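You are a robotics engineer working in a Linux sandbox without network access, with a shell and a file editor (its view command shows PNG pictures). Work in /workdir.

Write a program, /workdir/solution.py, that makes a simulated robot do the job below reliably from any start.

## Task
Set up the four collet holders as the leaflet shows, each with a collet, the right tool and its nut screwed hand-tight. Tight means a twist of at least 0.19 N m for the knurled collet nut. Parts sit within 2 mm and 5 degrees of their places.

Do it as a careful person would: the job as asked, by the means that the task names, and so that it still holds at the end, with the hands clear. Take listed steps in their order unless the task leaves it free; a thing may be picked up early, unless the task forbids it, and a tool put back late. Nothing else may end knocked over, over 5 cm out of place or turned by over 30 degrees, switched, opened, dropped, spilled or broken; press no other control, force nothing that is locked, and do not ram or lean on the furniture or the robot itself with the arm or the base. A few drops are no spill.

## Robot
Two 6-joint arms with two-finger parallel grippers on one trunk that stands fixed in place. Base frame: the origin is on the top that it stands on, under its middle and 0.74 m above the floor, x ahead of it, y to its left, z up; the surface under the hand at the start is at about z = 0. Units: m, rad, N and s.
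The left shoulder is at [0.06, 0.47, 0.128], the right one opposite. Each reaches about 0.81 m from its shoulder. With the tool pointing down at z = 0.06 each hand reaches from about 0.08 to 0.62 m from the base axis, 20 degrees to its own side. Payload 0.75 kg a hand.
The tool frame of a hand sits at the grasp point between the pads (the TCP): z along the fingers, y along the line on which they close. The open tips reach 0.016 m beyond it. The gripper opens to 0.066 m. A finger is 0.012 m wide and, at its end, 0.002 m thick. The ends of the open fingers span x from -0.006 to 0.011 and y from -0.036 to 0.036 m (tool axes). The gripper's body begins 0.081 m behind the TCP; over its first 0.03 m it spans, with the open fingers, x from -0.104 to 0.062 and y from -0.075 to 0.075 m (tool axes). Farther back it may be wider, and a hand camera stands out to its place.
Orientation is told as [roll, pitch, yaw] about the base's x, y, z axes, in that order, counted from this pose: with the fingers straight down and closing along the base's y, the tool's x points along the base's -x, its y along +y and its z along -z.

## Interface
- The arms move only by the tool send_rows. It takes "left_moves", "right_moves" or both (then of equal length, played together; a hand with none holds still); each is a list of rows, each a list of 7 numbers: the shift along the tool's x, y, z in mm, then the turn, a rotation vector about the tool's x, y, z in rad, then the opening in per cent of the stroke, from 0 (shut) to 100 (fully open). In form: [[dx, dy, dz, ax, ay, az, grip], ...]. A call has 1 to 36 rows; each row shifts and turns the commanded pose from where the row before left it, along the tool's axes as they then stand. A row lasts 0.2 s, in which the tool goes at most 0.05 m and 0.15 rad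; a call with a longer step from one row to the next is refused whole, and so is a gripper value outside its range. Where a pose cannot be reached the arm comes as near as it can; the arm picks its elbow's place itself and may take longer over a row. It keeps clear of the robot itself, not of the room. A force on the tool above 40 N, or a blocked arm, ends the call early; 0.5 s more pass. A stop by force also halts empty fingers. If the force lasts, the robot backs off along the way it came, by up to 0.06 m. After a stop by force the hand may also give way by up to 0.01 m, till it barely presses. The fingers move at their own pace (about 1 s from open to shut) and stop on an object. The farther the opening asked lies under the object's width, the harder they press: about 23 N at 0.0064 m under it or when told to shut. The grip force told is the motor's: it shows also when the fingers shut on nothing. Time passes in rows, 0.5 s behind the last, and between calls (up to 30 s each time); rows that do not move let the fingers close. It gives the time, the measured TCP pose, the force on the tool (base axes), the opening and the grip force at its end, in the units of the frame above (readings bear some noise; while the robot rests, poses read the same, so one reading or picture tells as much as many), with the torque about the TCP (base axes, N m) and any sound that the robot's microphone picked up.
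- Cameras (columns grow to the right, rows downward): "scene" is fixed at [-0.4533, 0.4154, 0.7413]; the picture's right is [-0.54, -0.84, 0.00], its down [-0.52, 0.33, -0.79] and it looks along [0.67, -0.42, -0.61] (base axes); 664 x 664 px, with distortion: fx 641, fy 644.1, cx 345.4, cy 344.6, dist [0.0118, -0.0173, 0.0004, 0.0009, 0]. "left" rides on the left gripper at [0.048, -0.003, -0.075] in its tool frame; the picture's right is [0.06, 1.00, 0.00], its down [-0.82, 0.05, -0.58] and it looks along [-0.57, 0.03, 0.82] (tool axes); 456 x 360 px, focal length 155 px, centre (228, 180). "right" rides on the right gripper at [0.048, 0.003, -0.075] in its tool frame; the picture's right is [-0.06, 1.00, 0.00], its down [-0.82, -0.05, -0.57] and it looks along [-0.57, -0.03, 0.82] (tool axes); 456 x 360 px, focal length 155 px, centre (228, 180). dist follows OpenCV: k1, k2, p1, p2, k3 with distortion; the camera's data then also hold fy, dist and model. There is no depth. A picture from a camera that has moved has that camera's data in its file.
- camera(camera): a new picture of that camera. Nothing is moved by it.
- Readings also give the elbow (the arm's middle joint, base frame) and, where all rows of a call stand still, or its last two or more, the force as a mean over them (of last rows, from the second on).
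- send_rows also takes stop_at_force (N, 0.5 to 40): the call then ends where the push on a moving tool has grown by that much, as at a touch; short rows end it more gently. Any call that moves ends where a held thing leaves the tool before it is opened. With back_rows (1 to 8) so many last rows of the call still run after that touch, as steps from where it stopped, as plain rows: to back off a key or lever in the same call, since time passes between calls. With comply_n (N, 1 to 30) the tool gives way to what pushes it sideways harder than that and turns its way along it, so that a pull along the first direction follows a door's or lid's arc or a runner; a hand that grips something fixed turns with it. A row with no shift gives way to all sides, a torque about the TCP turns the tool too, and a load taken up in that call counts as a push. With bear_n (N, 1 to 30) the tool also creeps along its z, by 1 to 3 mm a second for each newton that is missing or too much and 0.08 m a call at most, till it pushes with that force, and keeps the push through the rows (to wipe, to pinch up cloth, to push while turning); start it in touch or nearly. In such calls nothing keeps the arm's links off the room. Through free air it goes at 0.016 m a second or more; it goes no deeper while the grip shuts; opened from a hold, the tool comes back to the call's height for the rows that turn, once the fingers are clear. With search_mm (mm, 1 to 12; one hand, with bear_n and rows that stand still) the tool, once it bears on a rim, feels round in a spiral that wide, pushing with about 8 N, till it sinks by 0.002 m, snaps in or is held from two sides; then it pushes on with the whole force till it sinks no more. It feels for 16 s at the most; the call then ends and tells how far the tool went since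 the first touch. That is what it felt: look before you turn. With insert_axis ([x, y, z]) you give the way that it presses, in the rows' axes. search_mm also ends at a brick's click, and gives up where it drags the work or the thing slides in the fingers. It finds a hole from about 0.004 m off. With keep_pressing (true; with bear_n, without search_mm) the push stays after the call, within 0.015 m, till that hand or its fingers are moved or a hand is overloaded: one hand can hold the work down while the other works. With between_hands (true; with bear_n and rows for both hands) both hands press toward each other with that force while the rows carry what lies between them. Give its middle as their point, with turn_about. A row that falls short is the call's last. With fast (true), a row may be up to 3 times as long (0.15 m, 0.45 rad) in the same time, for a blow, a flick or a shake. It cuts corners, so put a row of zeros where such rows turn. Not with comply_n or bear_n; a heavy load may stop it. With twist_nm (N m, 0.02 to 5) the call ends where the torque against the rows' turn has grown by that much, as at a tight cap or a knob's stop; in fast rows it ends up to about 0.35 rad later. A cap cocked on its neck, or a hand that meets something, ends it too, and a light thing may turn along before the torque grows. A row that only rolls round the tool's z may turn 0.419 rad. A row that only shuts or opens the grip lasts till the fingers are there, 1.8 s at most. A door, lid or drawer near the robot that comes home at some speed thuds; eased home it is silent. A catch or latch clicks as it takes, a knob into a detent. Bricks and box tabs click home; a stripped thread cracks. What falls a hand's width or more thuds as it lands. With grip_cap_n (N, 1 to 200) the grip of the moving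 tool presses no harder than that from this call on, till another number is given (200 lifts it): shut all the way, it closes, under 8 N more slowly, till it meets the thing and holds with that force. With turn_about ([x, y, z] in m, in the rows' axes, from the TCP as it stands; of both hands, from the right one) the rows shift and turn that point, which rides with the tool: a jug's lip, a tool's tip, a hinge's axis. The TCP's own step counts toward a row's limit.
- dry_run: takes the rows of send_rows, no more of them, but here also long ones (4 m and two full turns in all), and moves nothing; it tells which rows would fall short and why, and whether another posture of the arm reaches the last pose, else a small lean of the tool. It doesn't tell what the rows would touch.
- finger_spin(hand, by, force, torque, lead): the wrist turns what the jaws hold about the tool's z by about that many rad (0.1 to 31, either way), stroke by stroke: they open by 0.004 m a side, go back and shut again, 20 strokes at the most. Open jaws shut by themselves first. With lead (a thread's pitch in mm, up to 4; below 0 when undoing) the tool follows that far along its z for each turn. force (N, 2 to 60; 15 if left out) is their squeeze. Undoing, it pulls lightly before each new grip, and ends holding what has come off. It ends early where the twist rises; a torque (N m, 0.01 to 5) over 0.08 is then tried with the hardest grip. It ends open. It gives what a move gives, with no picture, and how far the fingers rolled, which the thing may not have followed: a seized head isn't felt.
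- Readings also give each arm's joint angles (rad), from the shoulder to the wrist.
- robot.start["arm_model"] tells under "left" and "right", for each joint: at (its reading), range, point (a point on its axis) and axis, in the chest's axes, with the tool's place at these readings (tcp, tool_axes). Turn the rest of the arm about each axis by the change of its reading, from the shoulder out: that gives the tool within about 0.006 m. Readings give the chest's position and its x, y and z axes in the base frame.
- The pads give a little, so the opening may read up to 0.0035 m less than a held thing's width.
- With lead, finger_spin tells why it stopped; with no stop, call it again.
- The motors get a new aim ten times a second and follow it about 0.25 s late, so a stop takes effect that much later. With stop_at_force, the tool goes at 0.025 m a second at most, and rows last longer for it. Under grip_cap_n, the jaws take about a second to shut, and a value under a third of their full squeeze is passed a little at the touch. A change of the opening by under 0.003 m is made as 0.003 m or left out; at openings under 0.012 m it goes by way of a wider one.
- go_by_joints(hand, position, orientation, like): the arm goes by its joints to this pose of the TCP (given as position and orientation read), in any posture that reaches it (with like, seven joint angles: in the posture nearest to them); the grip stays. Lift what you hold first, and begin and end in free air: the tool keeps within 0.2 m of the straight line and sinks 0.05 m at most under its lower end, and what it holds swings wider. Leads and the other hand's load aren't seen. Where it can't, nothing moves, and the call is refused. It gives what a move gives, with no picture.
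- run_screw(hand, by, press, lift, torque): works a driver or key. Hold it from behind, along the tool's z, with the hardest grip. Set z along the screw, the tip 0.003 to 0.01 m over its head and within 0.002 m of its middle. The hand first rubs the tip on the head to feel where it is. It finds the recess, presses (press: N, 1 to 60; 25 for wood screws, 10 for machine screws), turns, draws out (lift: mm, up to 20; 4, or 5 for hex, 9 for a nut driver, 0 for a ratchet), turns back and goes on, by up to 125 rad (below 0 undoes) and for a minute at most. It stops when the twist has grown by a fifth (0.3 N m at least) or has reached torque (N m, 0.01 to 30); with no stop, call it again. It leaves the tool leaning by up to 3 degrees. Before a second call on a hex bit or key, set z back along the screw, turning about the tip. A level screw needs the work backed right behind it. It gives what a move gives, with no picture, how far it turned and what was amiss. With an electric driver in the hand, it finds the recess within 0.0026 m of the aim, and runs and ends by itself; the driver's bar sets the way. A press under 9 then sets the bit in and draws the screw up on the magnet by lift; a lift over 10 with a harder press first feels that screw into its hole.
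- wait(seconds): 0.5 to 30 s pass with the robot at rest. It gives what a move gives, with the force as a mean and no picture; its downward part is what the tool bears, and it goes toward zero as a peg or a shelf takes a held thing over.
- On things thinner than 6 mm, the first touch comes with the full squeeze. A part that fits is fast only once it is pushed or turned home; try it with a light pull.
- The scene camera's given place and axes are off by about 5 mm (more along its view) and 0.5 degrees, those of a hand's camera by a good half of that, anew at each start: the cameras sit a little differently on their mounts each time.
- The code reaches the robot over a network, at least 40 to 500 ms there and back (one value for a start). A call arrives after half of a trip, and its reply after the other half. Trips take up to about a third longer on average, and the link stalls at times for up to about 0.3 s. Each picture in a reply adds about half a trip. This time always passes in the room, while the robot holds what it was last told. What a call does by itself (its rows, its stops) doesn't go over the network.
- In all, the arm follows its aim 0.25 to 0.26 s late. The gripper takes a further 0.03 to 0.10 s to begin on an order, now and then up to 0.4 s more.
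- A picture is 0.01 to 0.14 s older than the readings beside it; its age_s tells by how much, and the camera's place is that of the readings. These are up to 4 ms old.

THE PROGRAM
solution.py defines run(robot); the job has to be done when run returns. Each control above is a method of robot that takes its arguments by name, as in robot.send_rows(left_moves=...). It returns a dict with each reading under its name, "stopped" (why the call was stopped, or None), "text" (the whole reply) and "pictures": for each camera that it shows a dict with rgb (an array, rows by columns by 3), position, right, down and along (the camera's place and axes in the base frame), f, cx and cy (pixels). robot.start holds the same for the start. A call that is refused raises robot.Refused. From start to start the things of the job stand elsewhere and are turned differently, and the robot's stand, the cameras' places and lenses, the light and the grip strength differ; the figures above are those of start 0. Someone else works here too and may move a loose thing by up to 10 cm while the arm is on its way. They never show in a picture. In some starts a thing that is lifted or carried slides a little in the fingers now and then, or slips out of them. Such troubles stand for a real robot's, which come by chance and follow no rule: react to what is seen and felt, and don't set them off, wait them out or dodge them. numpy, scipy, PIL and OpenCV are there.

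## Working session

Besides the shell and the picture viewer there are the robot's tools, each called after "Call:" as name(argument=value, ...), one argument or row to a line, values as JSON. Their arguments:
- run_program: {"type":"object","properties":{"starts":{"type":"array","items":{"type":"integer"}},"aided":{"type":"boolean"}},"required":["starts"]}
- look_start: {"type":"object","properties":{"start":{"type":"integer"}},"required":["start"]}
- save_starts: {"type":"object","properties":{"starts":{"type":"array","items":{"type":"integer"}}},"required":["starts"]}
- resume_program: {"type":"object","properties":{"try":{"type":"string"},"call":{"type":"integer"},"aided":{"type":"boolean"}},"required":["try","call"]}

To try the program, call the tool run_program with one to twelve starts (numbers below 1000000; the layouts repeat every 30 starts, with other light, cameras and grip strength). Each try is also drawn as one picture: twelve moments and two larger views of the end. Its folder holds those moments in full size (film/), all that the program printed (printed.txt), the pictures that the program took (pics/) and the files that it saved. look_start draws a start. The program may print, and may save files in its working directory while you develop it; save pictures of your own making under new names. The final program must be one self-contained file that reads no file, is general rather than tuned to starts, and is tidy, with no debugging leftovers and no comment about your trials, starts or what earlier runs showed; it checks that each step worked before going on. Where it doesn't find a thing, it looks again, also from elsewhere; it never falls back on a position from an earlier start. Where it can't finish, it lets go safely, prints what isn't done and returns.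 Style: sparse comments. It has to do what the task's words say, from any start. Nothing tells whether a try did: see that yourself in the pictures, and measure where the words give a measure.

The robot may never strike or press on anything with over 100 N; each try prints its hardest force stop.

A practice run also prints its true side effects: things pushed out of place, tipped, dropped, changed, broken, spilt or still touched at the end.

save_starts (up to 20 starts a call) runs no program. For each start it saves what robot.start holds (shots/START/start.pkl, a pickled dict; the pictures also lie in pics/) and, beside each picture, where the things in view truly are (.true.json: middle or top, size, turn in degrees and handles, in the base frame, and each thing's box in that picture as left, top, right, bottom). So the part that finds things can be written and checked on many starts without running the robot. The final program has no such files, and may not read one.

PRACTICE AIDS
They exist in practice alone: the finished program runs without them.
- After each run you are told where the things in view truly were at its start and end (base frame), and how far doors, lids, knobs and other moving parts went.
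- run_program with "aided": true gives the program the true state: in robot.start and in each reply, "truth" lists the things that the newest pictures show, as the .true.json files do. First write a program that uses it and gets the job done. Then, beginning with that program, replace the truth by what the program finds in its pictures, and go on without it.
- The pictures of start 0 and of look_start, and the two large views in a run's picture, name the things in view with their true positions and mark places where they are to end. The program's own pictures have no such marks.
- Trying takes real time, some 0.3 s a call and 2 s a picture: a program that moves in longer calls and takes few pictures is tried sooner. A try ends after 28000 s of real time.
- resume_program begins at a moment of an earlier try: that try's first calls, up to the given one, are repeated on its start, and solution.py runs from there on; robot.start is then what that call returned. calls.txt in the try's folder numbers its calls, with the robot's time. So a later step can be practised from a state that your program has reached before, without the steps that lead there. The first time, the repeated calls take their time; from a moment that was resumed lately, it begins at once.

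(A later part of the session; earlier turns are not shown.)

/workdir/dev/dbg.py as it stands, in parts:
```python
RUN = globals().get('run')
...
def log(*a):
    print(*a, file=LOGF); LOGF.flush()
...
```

Call:
run_program(
  starts=[3,5,11,24,29,2,8,16,18,28,6,19],
  aided=true,
)

```text
start 3: the program ran to its end; ended at 1053 s after 768 calls; force stops 0; side effects: none; picture: runs/019_start3/film.png
truly, at the start (base frame, m): collet middle [0.264, 0.244, 0.027], turned -84.0 degrees; spot drill middle [0.347, -0.33, 0.043], turned -86.0 degrees; collet middle [0.235, 0.189, 0.017], turned 138.0 degrees; twist drill middle [0.298, -0.388, 0.05], turned -46.0 degrees; collet middle [0.165, 0.267, 0.017], turned -71.0 degrees; countersink middle [0.352, -0.384, 0.044], turned -6.0 degrees; collet middle [0.324, 0.196, 0.027], turned -33.0 degrees; reamer middle [0.294, -0.334, 0.048], turned 34.0 degrees; knurled collet nut middle [0.143, 0.097, 0.012], turned -119.0 degrees; knurled collet nut middle [0.178, -0.038, 0.012], turned -121.0 degrees; knurled collet nut middle [0.138, -0.11, 0.012], turned -174.0 degrees; knurled collet nut middle [0.171, -0.212, 0.012], turned -99.0 degrees; collet block middle [0.294, 0.22, 0.01], turned -84.0 degrees; leaflet middle [0.554, 0.044, 0.133], turned -101.0 degrees; tool block middle [0.323, -0.359, 0.016], turned -86.0 degrees
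truly, at the end (base frame, m): collet middle [0.285, -0.01, 0.072], turned -53.0 degrees; spot drill middle [0.285, 0.07, 0.083], turned -85.0 degrees; collet middle [0.285, -0.09, 0.072], turned -72.0 degrees; twist drill middle [0.285, -0.01, 0.09], turned -44.0 degrees; collet middle [0.285, 0.069, 0.072], turned -30.0 degrees; countersink middle [0.285, -0.09, 0.084], turned -6.0 degrees; collet middle [0.285, -0.169, 0.072], turned -30.0 degrees; reamer middle [0.285, -0.17, 0.088], turned 5.0 degrees; knurled collet nut middle [0.285, 0.07, 0.08], turned -62.0 degrees; knurled collet nut middle [0.285, -0.01, 0.08], turned 91.0 degrees; knurled collet nut middle [0.285, -0.09, 0.08], turned 144.0 degrees; knurled collet nut middle [0.285, -0.17, 0.08], turned 171.0 degrees; tool block middle [0.323, -0.359, 0.016], turned -86.0 degrees; collet block middle [0.294, 0.22, 0.01], turned -84.0 degrees
All four holders are set up.

start 5: the program ran to its end; ended at 1162 s after 936 calls; force stops 0; side effects: none; picture: runs/019_start5/film.png
truly, at the start (base frame, m): collet middle [0.223, 0.307, 0.027], turned -90.0 degrees; spot drill middle [0.286, -0.261, 0.043], turned -82.0 degrees; collet middle [0.245, 0.203, 0.017], turned -132.0 degrees; twist drill middle [0.24, -0.322, 0.05], turned -42.0 degrees; collet middle [0.359, 0.357, 0.017], turned -98.0 degrees; countersink middle [0.294, -0.314, 0.044], turned -2.0 degrees; collet middle [0.277, 0.253, 0.027], turned -39.0 degrees; reamer middle [0.233, -0.268, 0.048], turned 38.0 degrees; knurled collet nut middle [0.146, 0.178, 0.012], turned 68.0 degrees; knurled collet nut middle [0.167, 0.027, 0.012], turned 168.0 degrees; knurled collet nut middle [0.212, -0.078, 0.012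], turned 178.0 degrees; knurled collet nut middle [0.087, -0.063, 0.012], turned 127.0 degrees; collet block middle [0.25, 0.28, 0.01], turned -90.0 degrees; leaflet middle [0.516, 0.123, 0.133], turned -83.0 degrees; tool block middle [0.263, -0.291, 0.016], turned -82.0 degrees
truly, at the end (base frame, m): collet middle [0.286, 0.04, 0.072], turned -61.0 degrees; spot drill middle [0.285, 0.119, 0.083], turned -15.0 degrees; collet middle [0.285, -0.12, 0.072], turned -105.0 degrees; twist drill middle [0.285, 0.039, 0.09], turned -72.0 degrees; collet middle [0.285, 0.119, 0.072], turned -6.0 degrees; countersink middle [0.285, -0.04, 0.084], turned -18.0 degrees; collet middle [0.285, -0.04, 0.072], turned -8.0 degrees; reamer middle [0.285, -0.12, 0.088], turned 8.0 degrees; knurled collet nut middle [0.285, 0.12, 0.08], turned 123.0 degrees; knurled collet nut middle [0.285, 0.04, 0.08], turned -118.0 degrees; knurled collet nut middle [0.212, -0.078, 0.012], turned 178.0 degrees; knurled collet nut middle [0.285, -0.04, 0.08], turned 12.0 degrees; tool block middle [0.263, -0.291, 0.016], turned -82.0 degrees; collet block middle [0.25, 0.28, 0.01], turned -90.0 degrees; leaflet middle [0.516, 0.123, 0.133], turned -83.0 degrees
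T1: the nut is not between the fingers
T4: the nut is not between the fingers
T4: the nut is not between the fingers
T4: the nut is not between the fingers
T4: the nut is not between the fingers
T4: the nut is not between the fingers
T4: the nut is not where it was
T4: no nut could be put in
Not done: T4 lacks its nut.

start 11: the program ran to its end; ended at 930 s after 789 calls; force stops 0; side effects: none; picture: runs/019_start11/film.png
truly, at the start (base frame, m): collet middle [0.376, 0.277, 0.027], turned -68.0 degrees; spot drill middle [0.385, -0.33, 0.043], turned -125.0 degrees; collet middle [0.225, 0.089, 0.017], turned 177.0 degrees; twist drill middle [0.31, -0.344, 0.05], turned -85.0 degrees; collet middle [0.426, 0.297, 0.027], turned -34.0 degrees; countersink middle [0.355, -0.375, 0.044], turned -45.0 degrees; collet middle [0.447, 0.247, 0.027], turned -17.0 degrees; reamer middle [0.341, -0.3, 0.048], turned -5.0 degrees; knurled collet nut middle [0.246, 0.016, 0.012], turned 80.0 degrees; knurled collet nut middle [0.164, -0.039, 0.012], turned 108.0 degrees; knurled collet nut middle [0.259, -0.078, 0.012], turned -179.0 degrees; knurled collet nut middle [0.169, -0.155, 0.012], turned -122.0 degrees; collet block middle [0.412, 0.262, 0.01], turned -68.0 degrees; tool block middle [0.348, -0.337, 0.016], turned -125.0 degrees; leaflet middle [0.63, 0.023, 0.133], turned -99.0 degrees
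truly, at the end (base frame, m): spot drill middle [0.335, 0.07, 0.083], turned -140.0 degrees; twist drill middle [0.335, -0.011, 0.09], turned -101.0 degrees; countersink middle [0.335, -0.09, 0.084], turned -30.0 degrees; collet middle [0.335, -0.09, 0.072], turned -43.0 degrees; reamer middle [0.335, -0.17, 0.088], turned -19.0 degrees; knurled collet nut middle [0.335, 0.07, 0.08], turned 173.0 degrees; knurled collet nut middle [0.335, -0.01, 0.08], turned 56.0 degrees; knurled collet nut middle [0.335, -0.09, 0.08], turned -22.0 degrees; knurled collet nut middle [0.335, -0.17, 0.08], turned 123.0 degrees; tool block middle [0.348, -0.337, 0.016], turned -125.0 degrees; collet block middle [0.411, 0.262, 0.01], turned -68.0 degrees
T3: the nut is not between the fingers
All four holders are set up.

start 24: the program ran to its end; ended at 1134 s after 873 calls; force stops 0; side effects: none; picture: runs/019_start24/film.png
truly, at the start (base frame, m): collet middle [0.104, 0.324, 0.017], turned 113.0 degrees; spot drill middle [0.291, -0.285, 0.043], turned -84.0 degrees; collet middle [0.271, 0.182, 0.027], turned -73.0 degrees; twist drill middle [0.244, -0.344, 0.05], turned -44.0 degrees; collet middle [0.431, 0.212, 0.017], turned -154.0 degrees; countersink middle [0.297, -0.339, 0.044], turned -4.0 degrees; collet middle [0.387, 0.184, 0.011], turned 57.0 degrees; reamer middle [0.238, -0.291, 0.048], turned 36.0 degrees; knurled collet nut middle [0.196, 0.075, 0.012], turned -156.0 degrees; knurled collet nut middle [0.121, 0.053, 0.012], turned -55.0 degrees; knurled collet nut middle [0.097, -0.06, 0.012], turned 121.0 degrees; knurled collet nut middle [0.134, -0.183, 0.012], turned 44.0 degrees; collet block middle [0.298, 0.209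, 0.01], turned -90.0 degrees; leaflet middle [0.546, -0.083, 0.133], turned -89.0 degrees; tool block middle [0.268, -0.315, 0.016], turned -84.0 degrees
truly, at the end (base frame, m): collet middle [0.285, -0.01, 0.072], turned 179.0 degrees; spot drill middle [0.291, -0.285, 0.043], turned -84.0 degrees; collet middle [0.285, -0.17, 0.072], turned -60.0 degrees; twist drill middle [0.285, -0.01, 0.09], turned -60.0 degrees; collet middle [0.285, -0.09, 0.072], turned 180.0 degrees; countersink middle [0.285, -0.09, 0.084], turned -18.0 degrees; collet middle [0.387, 0.184, 0.011], turned 57.0 degrees; reamer middle [0.285, -0.17, 0.088], turned 7.0 degrees; knurled collet nut middle [0.196, 0.075, 0.012], turned -156.0 degrees; knurled collet nut middle [0.285, -0.17, 0.08], turned 178.0 degrees; knurled collet nut middle [0.285, -0.09, 0.08], turned 8.0 degrees; knurled collet nut middle [0.285, -0.01, 0.08], turned -17.0 degrees; tool block middle [0.268, -0.315, 0.016], turned -84.0 degrees; collet block middle [0.298, 0.209, 0.01], turned -90.0 degrees
T3: the collet is not between the fingers
T1: no collet is within reach
T1: the collet is not where it was
T1: the collet is not where it was
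T1: no collet is within reach
T1: no collet could be put in
Not done: T1 lacks its collet, silver spot drill, nut.

start 29: the program ran to its end; ended at 902 s after 810 calls; force stops 0; side effects: none; picture: runs/019_start29/film.png
truly, at the start (base frame, m): collet middle [0.083, 0.332, 0.017], turned -126.0 degrees; spot drill middle [0.389, -0.223, 0.043], turned -98.0 degrees; collet middle [0.128, 0.141, 0.017], turned -169.0 degrees; twist drill middle [0.328, -0.269, 0.05], turned -58.0 degrees; collet middle [0.184, 0.423, 0.017], turned -137.0 degrees; countersink middle [0.381, -0.277, 0.044], turned -18.0 degrees; collet middle [0.361, 0.227, 0.027], turned -38.0 degrees; reamer middle [0.335, -0.216, 0.048], turned 22.0 degrees; knurled collet nut middle [0.216, 0.221, 0.012], turned 3.0 degrees; knurled collet nut middle [0.169, 0.065, 0.012], turned -169.0 degrees; knurled collet nut middle [0.196, -0.004, 0.012], turned -168.0 degrees; knurled collet nut middle [0.134, -0.16, 0.012], turned 107.0 degrees; leaflet middle [0.554, 0.074, 0.133], turned -73.0 degrees; tool block middle [0.358, -0.246, 0.016], turned -98.0 degrees; collet block middle [0.334, 0.253, 0.01], turned -89.0 degrees
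truly, at the end (base frame, m): collet middle [0.285, 0.04, 0.072], turned -60.0 degrees; spot drill middle [0.285, 0.12, 0.083], turned -158.0 degrees; collet middle [0.285, -0.119, 0.072], turned 120.0 degrees; twist drill middle [0.285, 0.04, 0.09], turned -73.0 degrees; collet middle [0.285, 0.12, 0.072], turned -136.0 degrees; countersink middle [0.285, -0.04, 0.084], turned -34.0 degrees; collet middle [0.285, -0.04, 0.072], turned 28.0 degrees; reamer middle [0.285, -0.12, 0.088], turned -8.0 degrees; knurled collet nut middle [0.285, 0.12, 0.08], turned 93.0 degrees; knurled collet nut middle [0.285, 0.04, 0.08], turned -90.0 degrees; knurled collet nut middle [0.285, -0.04, 0.08], turned -13.0 degrees; knurled collet nut middle [0.285, -0.12, 0.08], turned 37.0 degrees; collet block middle [0.334, 0.253, 0.01], turned -89.0 degrees; tool block middle [0.358, -0.246, 0.016], turned -98.0 degrees
All four holders are set up.

start 2: the program ran to its end; ended at 902 s after 782 calls; force stops 0; side effects: none; picture: runs/019_start2/film.png
truly, at the start (base frame, m): collet middle [0.323, 0.363, 0.027], turned -53.0 degrees; spot drill middle [0.287, -0.189, 0.043], turned -70.0 degrees; collet middle [0.179, 0.285, 0.017], turned -55.0 degrees; twist drill middle [0.255, -0.258, 0.05], turned -30.0 degrees; collet middle [0.367, 0.395, 0.027], turned -19.0 degrees; countersink middle [0.306, -0.239, 0.044], turned 10.0 degrees; collet middle [0.399, 0.352, 0.027], turned -2.0 degrees; reamer middle [0.236, -0.207, 0.048], turned 50.0 degrees; knurled collet nut middle [0.182, 0.131, 0.012], turned 85.0 degrees; knurled collet nut middle [0.07, 0.135, 0.012], turned 145.0 degrees; knurled collet nut middle [0.163, 0.037, 0.012], turned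 -26.0 degrees; knurled collet nut middle [0.107, -0.045, 0.012], turned -89.0 degrees; collet block middle [0.361, 0.357, 0.01], turned -53.0 degrees; tool block middle [0.271, -0.223, 0.016], turned -70.0 degrees
truly, at the end (base frame, m): collet middle [0.285, 0.089, 0.072], turned -60.0 degrees; collet middle [0.285, -0.069, 0.072], turned -26.0 degrees; twist drill middle [0.285, 0.09, 0.09], turned -31.0 degrees; countersink middle [0.285, 0.01, 0.084], turned -18.0 degrees; collet middle [0.285, 0.01, 0.072], turned 0.0 degrees; reamer middle [0.285, -0.07, 0.088], turned 2.0 degrees; knurled collet nut middle [0.285, 0.09, 0.08], turned -145.0 degrees; knurled collet nut middle [0.285, 0.17, 0.08], turned -156.0 degrees; knurled collet nut middle [0.285, 0.01, 0.08], turned 39.0 degrees; knurled collet nut middle [0.285, -0.07, 0.08], turned -153.0 degrees; collet block middle [0.36, 0.357, 0.01], turned -53.0 degrees; tool block middle [0.271, -0.223, 0.016], turned -70.0 degrees
All four holders are set up.

start 8: the program ran to its end; ended at 1037 s after 759 calls; force stops 0; side effects: none; picture: runs/019_start8/film.png
truly, at the start (base frame, m): collet middle [0.237, 0.365, 0.017], turned 156.0 degrees; spot drill middle [0.366, -0.297, 0.043], turned -82.0 degrees; collet middle [0.291, 0.192, 0.017], turned 31.0 degrees; twist drill middle [0.32, -0.358, 0.05], turned -42.0 degrees; collet middle [0.427, 0.265, 0.017], turned 169.0 degrees; countersink middle [0.374, -0.35, 0.044], turned -2.0 degrees; collet middle [0.242, 0.2, 0.017], turned 67.0 degrees; reamer middle [0.313, -0.304, 0.048], turned 38.0 degrees; knurled collet nut middle [0.191, 0.097, 0.012], turned -55.0 degrees; knurled collet nut middle [0.194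, 0.003, 0.012], turned -98.0 degrees; knurled collet nut middle [0.192, -0.144, 0.012], turned -56.0 degrees; knurled collet nut middle [0.386, -0.217, 0.012], turned -78.0 degrees; collet block middle [0.294, 0.309, 0.01], turned -94.0 degrees; leaflet middle [0.587, -0.015, 0.133], turned -96.0 degrees; tool block middle [0.343, -0.327, 0.016], turned -82.0 degrees
truly, at the end (base frame, m): collet middle [0.335, 0.12, 0.072], turned 173.0 degrees; spot drill middle [0.335, 0.121, 0.083], turned -8.0 degrees; twist drill middle [0.335, 0.04, 0.09], turned -57.0 degrees; collet middle [0.335, 0.04, 0.072], turned -179.0 degrees; countersink middle [0.335, -0.04, 0.084], turned -1.0 degrees; reamer middle [0.335, -0.12, 0.088], turned 7.0 degrees; knurled collet nut middle [0.335, 0.12, 0.08], turned -3.0 degrees; knurled collet nut middle [0.335, 0.04, 0.08], turned 9.0 degrees; knurled collet nut middle [0.335, -0.04, 0.08], turned -122.0 degrees; knurled collet nut middle [0.335, -0.12, 0.08], turned -56.0 degrees; tool block middle [0.343, -0.327, 0.016], turned -82.0 degrees; collet block middle [0.294, 0.309, 0.01], turned -94.0 degrees
All four holders are set up.

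start 16: the program ran to its end; ended at 1596 s after 1259 calls; force stops 0; side effects: none; picture: runs/019_start16/film.png
truly, at the start (base frame, m): collet middle [0.153, 0.343, 0.027], turned -103.0 degrees; spot drill middle [0.417, -0.237, 0.043], turned -120.0 degrees; collet middle [0.248, 0.159, 0.017], turned 118.0 degrees; twist drill middle [0.343, -0.257, 0.05], turned -80.0 degrees; collet middle [0.312, 0.358, 0.017], turned 32.0 degrees; countersink middle [0.39, -0.284, 0.044], turned -40.0 degrees; collet middle [0.194, 0.279, 0.027], turned -52.0 degrees; reamer middle [0.37, -0.21, 0.048], turned 0.0 degrees; knurled collet nut middle [0.253, 0.091, 0.012], turned 79.0 degrees; knurled collet nut middle [0.187, 0.126, 0.012], turned 93.0 degrees; knurled collet nut middle [0.162, 0.044, 0.012], turned 150.0 degrees; knurled collet nut middle [0.19, -0.066, 0.012], turned 2.0 degrees; tool block middle [0.38, -0.247, 0.016], turned -120.0 degrees; collet block middle [0.174, 0.311, 0.01], turned -103.0 degrees; leaflet middle [0.582, -0.006, 0.133], turned -85.0 degrees
truly, at the end (base frame, m): collet middle [0.335, 0.09, 0.072], turned -59.0 degrees; spot drill middle [0.335, 0.17, 0.083], turned 105.0 degrees; collet middle [0.335, -0.07, 0.072], turned 150.0 degrees; twist drill middle [0.335, 0.09, 0.09], turned -78.0 degrees; collet middle [0.335, 0.17, 0.072], turned 49.0 degrees; countersink middle [0.335, 0.011, 0.084], turned -37.0 degrees; collet middle [0.335, 0.011, 0.072], turned -6.0 degrees; reamer middle [0.336, -0.07, 0.088], turned -30.0 degrees; knurled collet nut middle [0.335, 0.09, 0.08], turned -168.0 degrees; knurled collet nut middle [0.335, 0.17, 0.08], turned 137.0 degrees; knurled collet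 nut middle [0.335, 0.01, 0.08], turned -33.0 degrees; knurled collet nut middle [0.335, -0.07, 0.08], turned -53.0 degrees; collet block middle [0.174, 0.311, 0.01], turned -103.0 degrees; tool block middle [0.378, -0.247, 0.016], turned -120.0 degrees
T1: the silver spot drill does not sink home
T1: the arm fell short
All four holders are set up.

start 18: the program ran to its end; ended at 943 s after 804 calls; force stops 0; side effects: none; picture: runs/019_start18/film.png
truly, at the start (base frame, m): collet middle [0.31, 0.329, 0.017], turned -138.0 degrees; spot drill middle [0.168, -0.249, 0.043], turned -98.0 degrees; twist drill middle [0.107, -0.295, 0.05], turned -58.0 degrees; collet middle [0.189, 0.318, 0.017], turned 52.0 degrees; countersink middle [0.161, -0.302, 0.044], turned -18.0 degrees; collet middle [0.345, 0.228, 0.017], turned -132.0 degrees; reamer middle [0.115, -0.241, 0.048], turned 22.0 degrees; knurled collet nut middle [0.203, 0.1, 0.012], turned -74.0 degrees; knurled collet nut middle [0.069, -0.085, 0.012], turned -111.0 degrees; knurled collet nut middle [0.201, -0.002, 0.012], turned 72.0 degrees; knurled collet nut middle [0.147, -0.079, 0.012], turned -122.0 degrees; collet block middle [0.25, 0.23, 0.01], turned -90.0 degrees; leaflet middle [0.485, 0.047, 0.133], turned -91.0 degrees; tool block middle [0.138, -0.272, 0.016], turned -98.0 degrees
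truly, at the end (base frame, m): collet middle [0.285, 0.07, 0.072], turned -117.0 degrees; spot drill middle [0.285, 0.07, 0.083], turned -158.0 degrees; collet middle [0.285, -0.17, 0.072], turned -61.0 degrees; twist drill middle [0.285, -0.01, 0.09], turned -118.0 degrees; collet middle [0.285, -0.01, 0.072], turned 84.0 degrees; countersink middle [0.285, -0.09, 0.084], turned -36.0 degrees; collet middle [0.285, -0.09, 0.072], turned -138.0 degrees; reamer middle [0.285, -0.17, 0.088], turned -38.0 degrees; knurled collet nut middle [0.285, 0.07, 0.08], turned 99.0 degrees; knurled collet nut middle [0.285, -0.17, 0.08], turned -174.0 degrees; knurled collet nut middle [0.285, -0.01, 0.08], turned -50.0 degrees; knurled collet nut middle [0.285, -0.09, 0.08], turned 178.0 degrees; collet block middle [0.25, 0.23, 0.01], turned -90.0 degrees; tool block middle [0.138, -0.272, 0.016], turned -98.0 degrees
All four holders are set up.

start 28: the program ran to its end; ended at 1297 s after 909 calls; force stops 0; side effects: none; picture: runs/019_start28/film.png
truly, at the start (base frame, m): collet middle [0.278, 0.342, 0.027], turned -129.0 degrees; spot drill middle [0.445, -0.288, 0.043], turned -95.0 degrees; collet middle [0.299, 0.178, 0.017], turned -117.0 degrees; twist drill middle [0.386, -0.338, 0.05], turned -55.0 degrees; collet middle [0.451, 0.298, 0.017], turned 102.0 degrees; countersink middle [0.44, -0.342, 0.044], turned -15.0 degrees; collet middle [0.286, 0.266, 0.027], turned -78.0 degrees; reamer middle [0.391, -0.284, 0.048], turned 25.0 degrees; knurled collet nut middle [0.223, 0.155, 0.012], turned 8.0 degrees; knurled collet nut middle [0.236, 0.088, 0.012], turned -100.0 degrees; knurled collet nut middle [0.244, -0.099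, 0.012], turned 161.0 degrees; knurled collet nut middle [0.112, -0.086, 0.012], turned 3.0 degrees; leaflet middle [0.529, -0.021, 0.133], turned -99.0 degrees; collet block middle [0.282, 0.304, 0.01], turned -129.0 degrees; tool block middle [0.416, -0.313, 0.016], turned -95.0 degrees
truly, at the end (base frame, m): collet middle [0.335, 0.119, 0.072], turned -120.0 degrees; spot drill middle [0.335, 0.12, 0.083], turned -111.0 degrees; twist drill middle [0.335, 0.04, 0.09], turned -63.0 degrees; collet middle [0.335, 0.04, 0.072], turned -163.0 degrees; countersink middle [0.335, -0.04, 0.084], turned 3.0 degrees; reamer middle [0.335, -0.12, 0.088], turned 177.0 degrees; knurled collet nut middle [0.335, 0.12, 0.08], turned 68.0 degrees; knurled collet nut middle [0.335, 0.04, 0.08], turned 58.0 degrees; knurled collet nut middle [0.335, -0.12, 0.08], turned -78.0 degrees; knurled collet nut middle [0.335, -0.04, 0.08], turned -102.0 degrees; collet block middle [0.282, 0.304, 0.01], turned -129.0 degrees; tool block middle [0.415, -0.313, 0.016], turned -94.0 degrees
T4: the black reamer slipped out
T1: the silver spot drill slipped out
All four holders are set up.

start 6: the program ran to its end; ended at 1667 s after 966 calls; force stops 4, the hardest at 69 N; side effects: none; picture: runs/019_start6/film.png
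truly, at the start (base frame, m): collet middle [0.108, 0.279, 0.027], turned -88.0 degrees; spot drill middle [0.251, -0.264, 0.043], turned -100.0 degrees; collet middle [-0.056, 0.165, 0.017], turned 88.0 degrees; twist drill middle [0.188, -0.307, 0.05], turned -60.0 degrees; collet middle [0.337, 0.194, 0.017], turned 72.0 degrees; countersink middle [0.241, -0.317, 0.044], turned -20.0 degrees; collet middle [0.164, 0.227, 0.027], turned -37.0 degrees; reamer middle [0.198, -0.254, 0.048], turned 20.0 degrees; knurled collet nut middle [-0.02, 0.092, 0.012], turned 97.0 degrees; knurled collet nut middle [0.105, 0.026, 0.012], turned -64.0 degrees; knurled collet nut middle [0.02, -0.112, 0.012], turned 117.0 degrees; knurled collet nut middle [0.052, -0.2, 0.012], turned -151.0 degrees; leaflet middle [0.462, -0.1, 0.133], turned -102.0 degrees; collet block middle [0.136, 0.253, 0.01], turned -88.0 degrees; tool block middle [0.22, -0.285, 0.016], turned -100.0 degrees
truly, at the end (base frame, m): collet middle [0.185, -0.12, 0.072], turned 164.0 degrees; twist drill middle [0.185, 0.04, 0.09], turned -89.0 degrees; countersink middle [0.185, -0.04, 0.084], turned -37.0 degrees; reamer middle [0.185, -0.12, 0.088], turned -24.0 degrees; knurled collet nut middle [0.185, 0.12, 0.08], turned 111.0 degrees; knurled collet nut middle [0.105, 0.026, 0.012], turned -64.0 degrees; knurled collet nut middle [0.185, 0.04, 0.08], turned 79.0 degrees; knurled collet nut middle [0.185, -0.04, 0.08], turned 177.0 degrees; tool block middle [0.22, -0.285, 0.016], turned -100.0 degrees; collet block middle [0.136, 0.253, 0.01], turned -88.0 degrees
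T4: no nut was found
T4: no nut was found
T4: no nut was found
T4: no nut could be put in
Not done: T4 lacks its nut.

start 19: the program ran to its end; ended at 1067 s after 821 calls; force stops 0; side effects: none; picture: runs/019_start19/film.png
truly, at the start (base frame, m): collet middle [0.236, 0.311, 0.027], turned -94.0 degrees; spot drill middle [0.288, -0.25, 0.043], turned -103.0 degrees; collet middle [0.05, 0.152, 0.017], turned -77.0 degrees; twist drill middle [0.223, -0.291, 0.05], turned -63.0 degrees; collet middle [0.457, 0.236, 0.017], turned -8.0 degrees; countersink middle [0.275, -0.303, 0.044], turned -23.0 degrees; collet middle [0.287, 0.254, 0.027], turned -43.0 degrees; reamer middle [0.235, -0.238, 0.048], turned 17.0 degrees; knurled collet nut middle [0.11, 0.05, 0.012], turned -65.0 degrees; knurled collet nut middle [0.197, 0.117, 0.012], turned -168.0 degrees; knurled collet nut middle [0.136, -0.036, 0.012], turned 60.0 degrees; knurled collet nut middle [0.014, -0.095, 0.012], turned 160.0 degrees; leaflet middle [0.467, -0.032, 0.133], turned -101.0 degrees; collet block middle [0.261, 0.282, 0.01], turned -94.0 degrees; tool block middle [0.255, -0.27, 0.016], turned -103.0 degrees
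truly, at the end (base frame, m): spot drill middle [0.286, 0.12, 0.083], turned 178.0 degrees; twist drill middle [0.285, 0.039, 0.09], turned -84.0 degrees; countersink middle [0.285, -0.04, 0.084], turned -38.0 degrees; reamer middle [0.285, -0.12, 0.088], turned -14.0 degrees; knurled collet nut middle [0.285, 0.04, 0.08], turned -3.0 degrees; knurled collet nut middle [0.285, 0.12, 0.08], turned -73.0 degrees; knurled collet nut middle [0.285, -0.04, 0.08], turned -39.0 degrees; knurled collet nut middle [0.285, -0.12, 0.08], turned 102.0 degrees; collet block middle [0.261, 0.282, 0.01], turned -94.0 degrees; tool block middle [0.255, -0.27, 0.016], turned -103.0 degrees
T4: stopped in row 5 (right hand): the held thing left the tool; the commanded pose is now the measured one
All four holders are set up.
```

```bash
cd /workdir
cat > dev/lg.sh <<'EOF'
#!/bin/bash
# lg.sh RUN pattern before after
grep -n -B${3:-0} -A${4:-0} -E "$2" /workdir/runs/$1/log.txt | sed -E 's/send_rows //; s/np.float64//g; s/ +/ /g; s/; the commanded pose is now the measured one//' | cut -c1-${W:-170}
EOF
chmod +x dev/lg.sh; dev/lg.sh 019_start6 "stopped|TROUBLE|PLAN nut|SURVEY|SEARCH|LYING|no view" | head -60
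```

```text
103:SEARCH nut 0.54 [538. 99. 0.]
104:SEARCH nut 0.53 [103. 30. 0.]
--
107:LYING nut score 0.47 [101. 27. 0.] -130.81688194767074
108:SEARCH nut 0.44 [-131. 462. 0.]
--
112:LYING nut score 0.44 [-119. 438. 0.] 45.83662361046586
113:SEARCH nut 0.41 [ 604. -240. 0.]
--
116: #114 r 30 t 254.9 p [ 572.6 -272.1 174.7] F [11.8, 3.8, 7.4] w 0.0661 0.1 stopped in row 27 (right hand): the force on the tool passed its limit at 53 N (the reading
117:no view [ 0.6 -0.26 0.06]
118: #117 r 9 t 258.1 p [ 572.9 -262.6 176. ] F [8.5, 2.5, 6.4] w 0.0661 0.0 stopped in row 5 (right hand): the force on the tool passed its limit at 50 N (the readings a
119:no view [ 0.6 -0.26 0.11]
--
121:LYING nut score 0.45 [ 631. -262. 0.] 0.0
122:SEARCH nut 0.41 [-86. 420. 0.]
--
126:LYING nut score 0.47 [-119. 440. 0.] 45.83662361046586
127:SURVEY missing [0, 0, 0, 0, 0, 1]
--
600:PLAN nut 0 left posture 0 stop None lean -0 at [-23.18 96.01 0.57] take [42.39 0. 0. ] put [40.72 0. 0. ] gaps 58 28
--
707:PLAN nut 1 right posture 0 stop None lean -0 at [ 18.18 -107.19 0.3 ] take [-36.45 0. 0. ] put [-61.65 0. 0. ] gaps 38 28
--
813:PLAN nut 2 right posture 0 stop None lean -0 at [ 51.08 -195.56 0.49] take [-1.83 0. 0. ] put [-44.23 0. 0. ] gaps 45 28
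--
947:TROUBLE nut 3 no nut was found
--
992:SEARCH nut 0.55 [541. 96. 0.]
993:SEARCH nut 0.51 [109. 30. 0.]
--
997:LYING nut score 0.45 [108. 31. 0.] 0.0
998:SEARCH nut 0.43 [ 604. -234. 0.]
--
1000: #835 r 25 t 1394.2 p [ 567.2 -346.5 185.1] F [-14.1, -4.1, -6.2] w 0.0661 0.0 stopped in row 17 (right hand): the force on the tool passed its limit at 41 N (the re
1001:no view [ 0.6 -0.25 0.06]
1002: #838 r 17 t 1399.3 p [ 579.6 -264.6 194.7] F [7.0, 1.8, 5.7] w 0.0661 0.1 stopped in row 15 (right hand): the force on the tool passed its limit at 69 N (the readin
1003:no view [ 0.6 -0.25 0.11]
1004:SEARCH nut 0.42 [-137. 522. 0.]
--
1008:LYING nut score 0.39 [-130. 472. 0.] 0.0
1009:SEARCH nut 0.42 [-95. 420. 0.]
--
1013:LYING nut score 0.42 [-66. 431. 0.] 91.67324722093171
1014:SURVEY missing [0, 0, 0, 0, 0, 1]
1015:TROUBLE nut 3 no nut was found
--
1057:SEARCH nut 0.63 [541. 99. 0.]
1058:SEARCH nut 0.56 [103. 30. 0.]
--
1061:LYING nut score 0.49 [106. 31. 0.] -179.51829453379068
1062:SEARCH nut 0.46 [-131. -216. 0.]
--
1066:LYING nut score 0.29 [-100. -198. 0.] 131.78029288008935
1067:SEARCH nut 0.49 [-119. -243. 0.]
--
1069:LYING nut score 0.28 [-175. -264. 0.] 120.32113697747288
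1070:SEARCH nut 0.44 [448. 117. 0.]
--
1075:LYING nut score 0.25 [404. 174. 0.] -122.22251502070834
```

```bash
cd /workdir && dev/lg.sh 019_start5 "TROUBLE" 6 0 | head -24; dev/lg.sh 019_start24 "TROUBLE|PLAN collet|SURVEY|SEARCH|LYING|no view|noted collet|located 0" | head -50
```

```text
552- #422 l 32 t 478.2 p [141.1 172.1 82.4] F [0.2, -1.6, 2.4] w 0.0574 0.1 tw 0.03 
553- fit frame pic 423 score 0.93 seen 67 x [-15.88 7.44 1.23] sd [0.15 0.29 0.85]
554-TRUTH located 1 knurled collet nut centre-mine [-5.08 3.27 -1.63] tilt 0 mine 0 at [0.124, 0.187, 0.012]
555- #424 l 2 t 479.6 p [124.2 180.1 49.7] F [-0.2, -1.2, 3.7] w 0.0574 0.0 tw -0.08 
556- #425 l 3 t 480.8 p [123.6 181.5 22.8] F [0.5, -1.5, 4.1] w 0.0574 0.0 tw -0.11 
557- fit frame pic 426 score 0.04 seen 68 x [-2.56 3.48 -2.46] sd [0.52 1.22 1.73]
558:TROUBLE nut 0 the nut is not between the fingers
--
923- #710 r 17 t 830.2 p [212.9 -80.8 87.9] F [-0.5, 1.5, 3.4] w 0.0581 0.0 tw -0.13 
924- fit frame pic 711 score 0.56 seen 67 x [ 1.18 0.33 -0.36] sd [0.5 0.15 0.67]
925-TRUTH located 1 knurled collet nut centre-mine [-1.06 1.63 0.07] tilt 0 mine 0 at [0.212, -0.078, 0.012]
926- #712 r 2 t 831.5 p [215.7 -82.2 48.7] F [-0.8, 1.3, 3.6] w 0.0581 0.1 tw -0.17 
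927- #713 r 3 t 832.7 p [215.6 -81. 23.7] F [0.0, 1.3, 3.6] w 0.0581 0.1 tw -0.17 
928- fit frame pic 714 score 0.42 seen 68 x [-0.09 -0.09 0.69] sd [0.54 0.19 0.31]
929:TROUBLE nut 3 the nut is not between the fingers
--
956- #754 r 32 t 894.0 p [206.6 -78.8 82. ] F [-1.0, 1.9, 3.1] w 0.0581 0.0 tw -0.1 
957- fit frame pic 755 score 0.53 seen 67 x [1.51 0.07 0.01] sd [0.57 0.17 0.68]
958-TRUTH located 1 knurled collet nut centre-mine [-1.3 1.91 -0.23] tilt 0 mine 0 at [0.212, -0.078, 0.012]
959- #756 r 2 t 895.3 p [215.9 -81.9 50.3] F [-0.8, 0.9, 3.4] w 0.0581 0.0 tw -0.14 
960- #757 r 3 t 896.6 p [216.1 -82.5 22. ] F [0.5, 0.4, 3.5] w 0.0581 0.1 tw -0.18 
961- fit frame pic 758 score 0.37 seen 67 x [-0.24 -0.25 -0.34] sd [0.57 0.23 0.31]
962:TROUBLE nut 3 the nut is not between the fingers
--
43:TRUTH noted collet centre-mine [ 2.4 -0.84 0.03] tilt 0 mine 0 at [0.271, 0.182, 0.027]
--
50:TRUTH noted collet centre-mine [ 2.22 -0.02 -6.27] tilt 82 mine 0 at [0.387, 0.184, 0.011]
--
52:TRUTH noted collet centre-mine [ 4.98 1.9 -0.09] tilt 0 mine 0 at [0.104, 0.324, 0.017]
--
54:TRUTH noted collet centre-mine [ 3.82 -1.01 -0.08] tilt 0 mine 0 at [0.431, 0.212, 0.017]
--
65:SURVEY missing [0, 0, 0, 0, 0, 0]
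--
67:PLAN collet 3 left posture 0 stop None lean 38 at [271.82 183.98 9.97] take [ -6.59 0. -38. ] put [ 25.38 0. -38. ] gaps 18 15
--
124:PLAN collet 2 left posture 0 stop None lean 20 at [388. 185.16 0.27] take [ 10.99 0. -20. ] put [ 37.69 0. -20. ] gaps 25 16
--
132:TROUBLE collet 2 the collet is not between the fingers
--
162:TRUTH noted collet centre-mine [ 2.41 0.52 -0.08] tilt 0 mine 0 at [0.104, 0.324, 0.017]
--
165:TRUTH noted collet centre-mine [ 3.7 -1.13 -0.1 ] tilt 0 mine 0 at [0.431, 0.212, 0.017]
--
204:SEARCH collet 0.77 [388. 186. 0.]
--
207:LYING collet score 0.89 [389. 186. 0.] -4.7661670188896
208:TRUTH noted collet centre-mine [ 2.51 -1.37 -0.07] tilt 82 mine 82 at [0.387, 0.184, 0.011]
209:SURVEY missing [0, 0, 0, 0, 0, 0]
--
211:PLAN collet 2 left posture 0 stop None lean 20 at [431.81 213.76 0.1 ] take [ 34.62 0. -20. ] put [ 37.69 0. -20. ] gaps 26 16
--
268:PLAN collet 1 left posture 0 stop None lean -0 at [106.1 324.11 0.08] take [-2.47 0. 0. ] put [49.16 0. 0. ] gaps 90 16
--
324:TROUBLE collet 0 no collet is within reach
--
352:TRUTH noted collet centre-mine [ 13.77 -17.5 -5.84] tilt 82 mine 0 at [0.387, 0.184, 0.011]
--
355:TRUTH noted collet centre-mine [-4.35 11.95 -5.74] tilt 0 mine 0 at [0.121, 0.053, 0.012]
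--
366:SURVEY missing [-1, 0, 0, 0, 0, 0]
--
368:PLAN collet 0 left posture 0 stop None lean -0 at [377.9 202.01 -0.16] take [24.98 0. 0. ] put [44.86 0. 0. ] gaps 33 16
--
371:TRUTH located 0 collet centre-mine [ 13.77 -17.5 -5.84] tilt 82 mine 0 at [0.387, 0.184, 0.011]
--
373:PLAN collet 0 left posture 0 stop None lean -0 at [130.02 41.56 0.74] take [-68.96 0. 0. ] put [44.86 0. 0. ] gaps 14 16
--
377:TRUTH located 0 collet centre-mine [-4.35 11.95 -5.74] tilt 0 mine 0 at [0.121, 0.053, 0.012]
378:TROUBLE collet 0 the collet is not where it was
--
404:TRUTH noted collet centre-mine [ 7.02 -1.99 -6.1 ] tilt 82 mine 0 at [0.387, 0.184, 0.011]
--
406:TRUTH noted collet centre-mine [11.09 9.9 -6.47] tilt 82 mine 0 at [0.387, 0.184, 0.011]
```

```bash
cd /workdir && ls && ls dev runs | head -120 && wc -l dev/p?*.py
```

```text
dev
pics
runs
shots
solution.py
start0
v
dev:
an1.py
an2.py
an3.py
an4.py
an5.py
an6.py
an7.py
an8.py
an9.py
base.py
build.py
cal0.pkl
cl.py
dbg.py
ed.py
edge0.py
kin.py
lay.py
ld.py
lg.sh
mock.py
p1.py
p1_old.txt
p2.py
p2_old.txt
p3.py
p3_old.txt
p4.py
p4_old.txt
p5.py
p6.py
p7.py
plot.py
quiet.txt
racks.pkl
sheet.py
t1.py
t10.py
t11.py
t12.py
t13.py
t14.py
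t15.py
t16.py
t17.py
t18.py
t19.py
t2.py
t20.py
t21.py
t22.py
t3.py
t4.py
t5.py
t6.py
t7.py
t8.py
t9.py
x0.py
x1.py
x2.py
x3.py
x4.py
x5.py
x6.py
x7.py

runs:
003_start0
004_start0
005_start0
005_start13
006_start61
006_start62
006_start63
006_start64
006_start66
006_start67
006_start68
006_start70
006_start71
006_start78
006_start84
006_start86
007_start0
008_start0
008_start31
009_start0
010_start0
011_start0
012_start0
013_start0
014_start0
014_start1
014_start11
014_start7
015_start7
016_start7
017_start1
017_start11
017_start16
017_start2
017_start29
017_start3
017_start4
017_start5
017_start6
017_start7
017_start8
017_start9
018_start10
018_start12
018_start14
018_start15
018_start17
018_start18
018_start20
018_start24
019_start11
  402 dev/p1.py
  277 dev/p2.py
  305 dev/p3.py
  209 dev/p4.py
  197 dev/p5.py
  125 dev/p6.py
  303 dev/p7.py
   25 dev/plot.py
 1843 total
```

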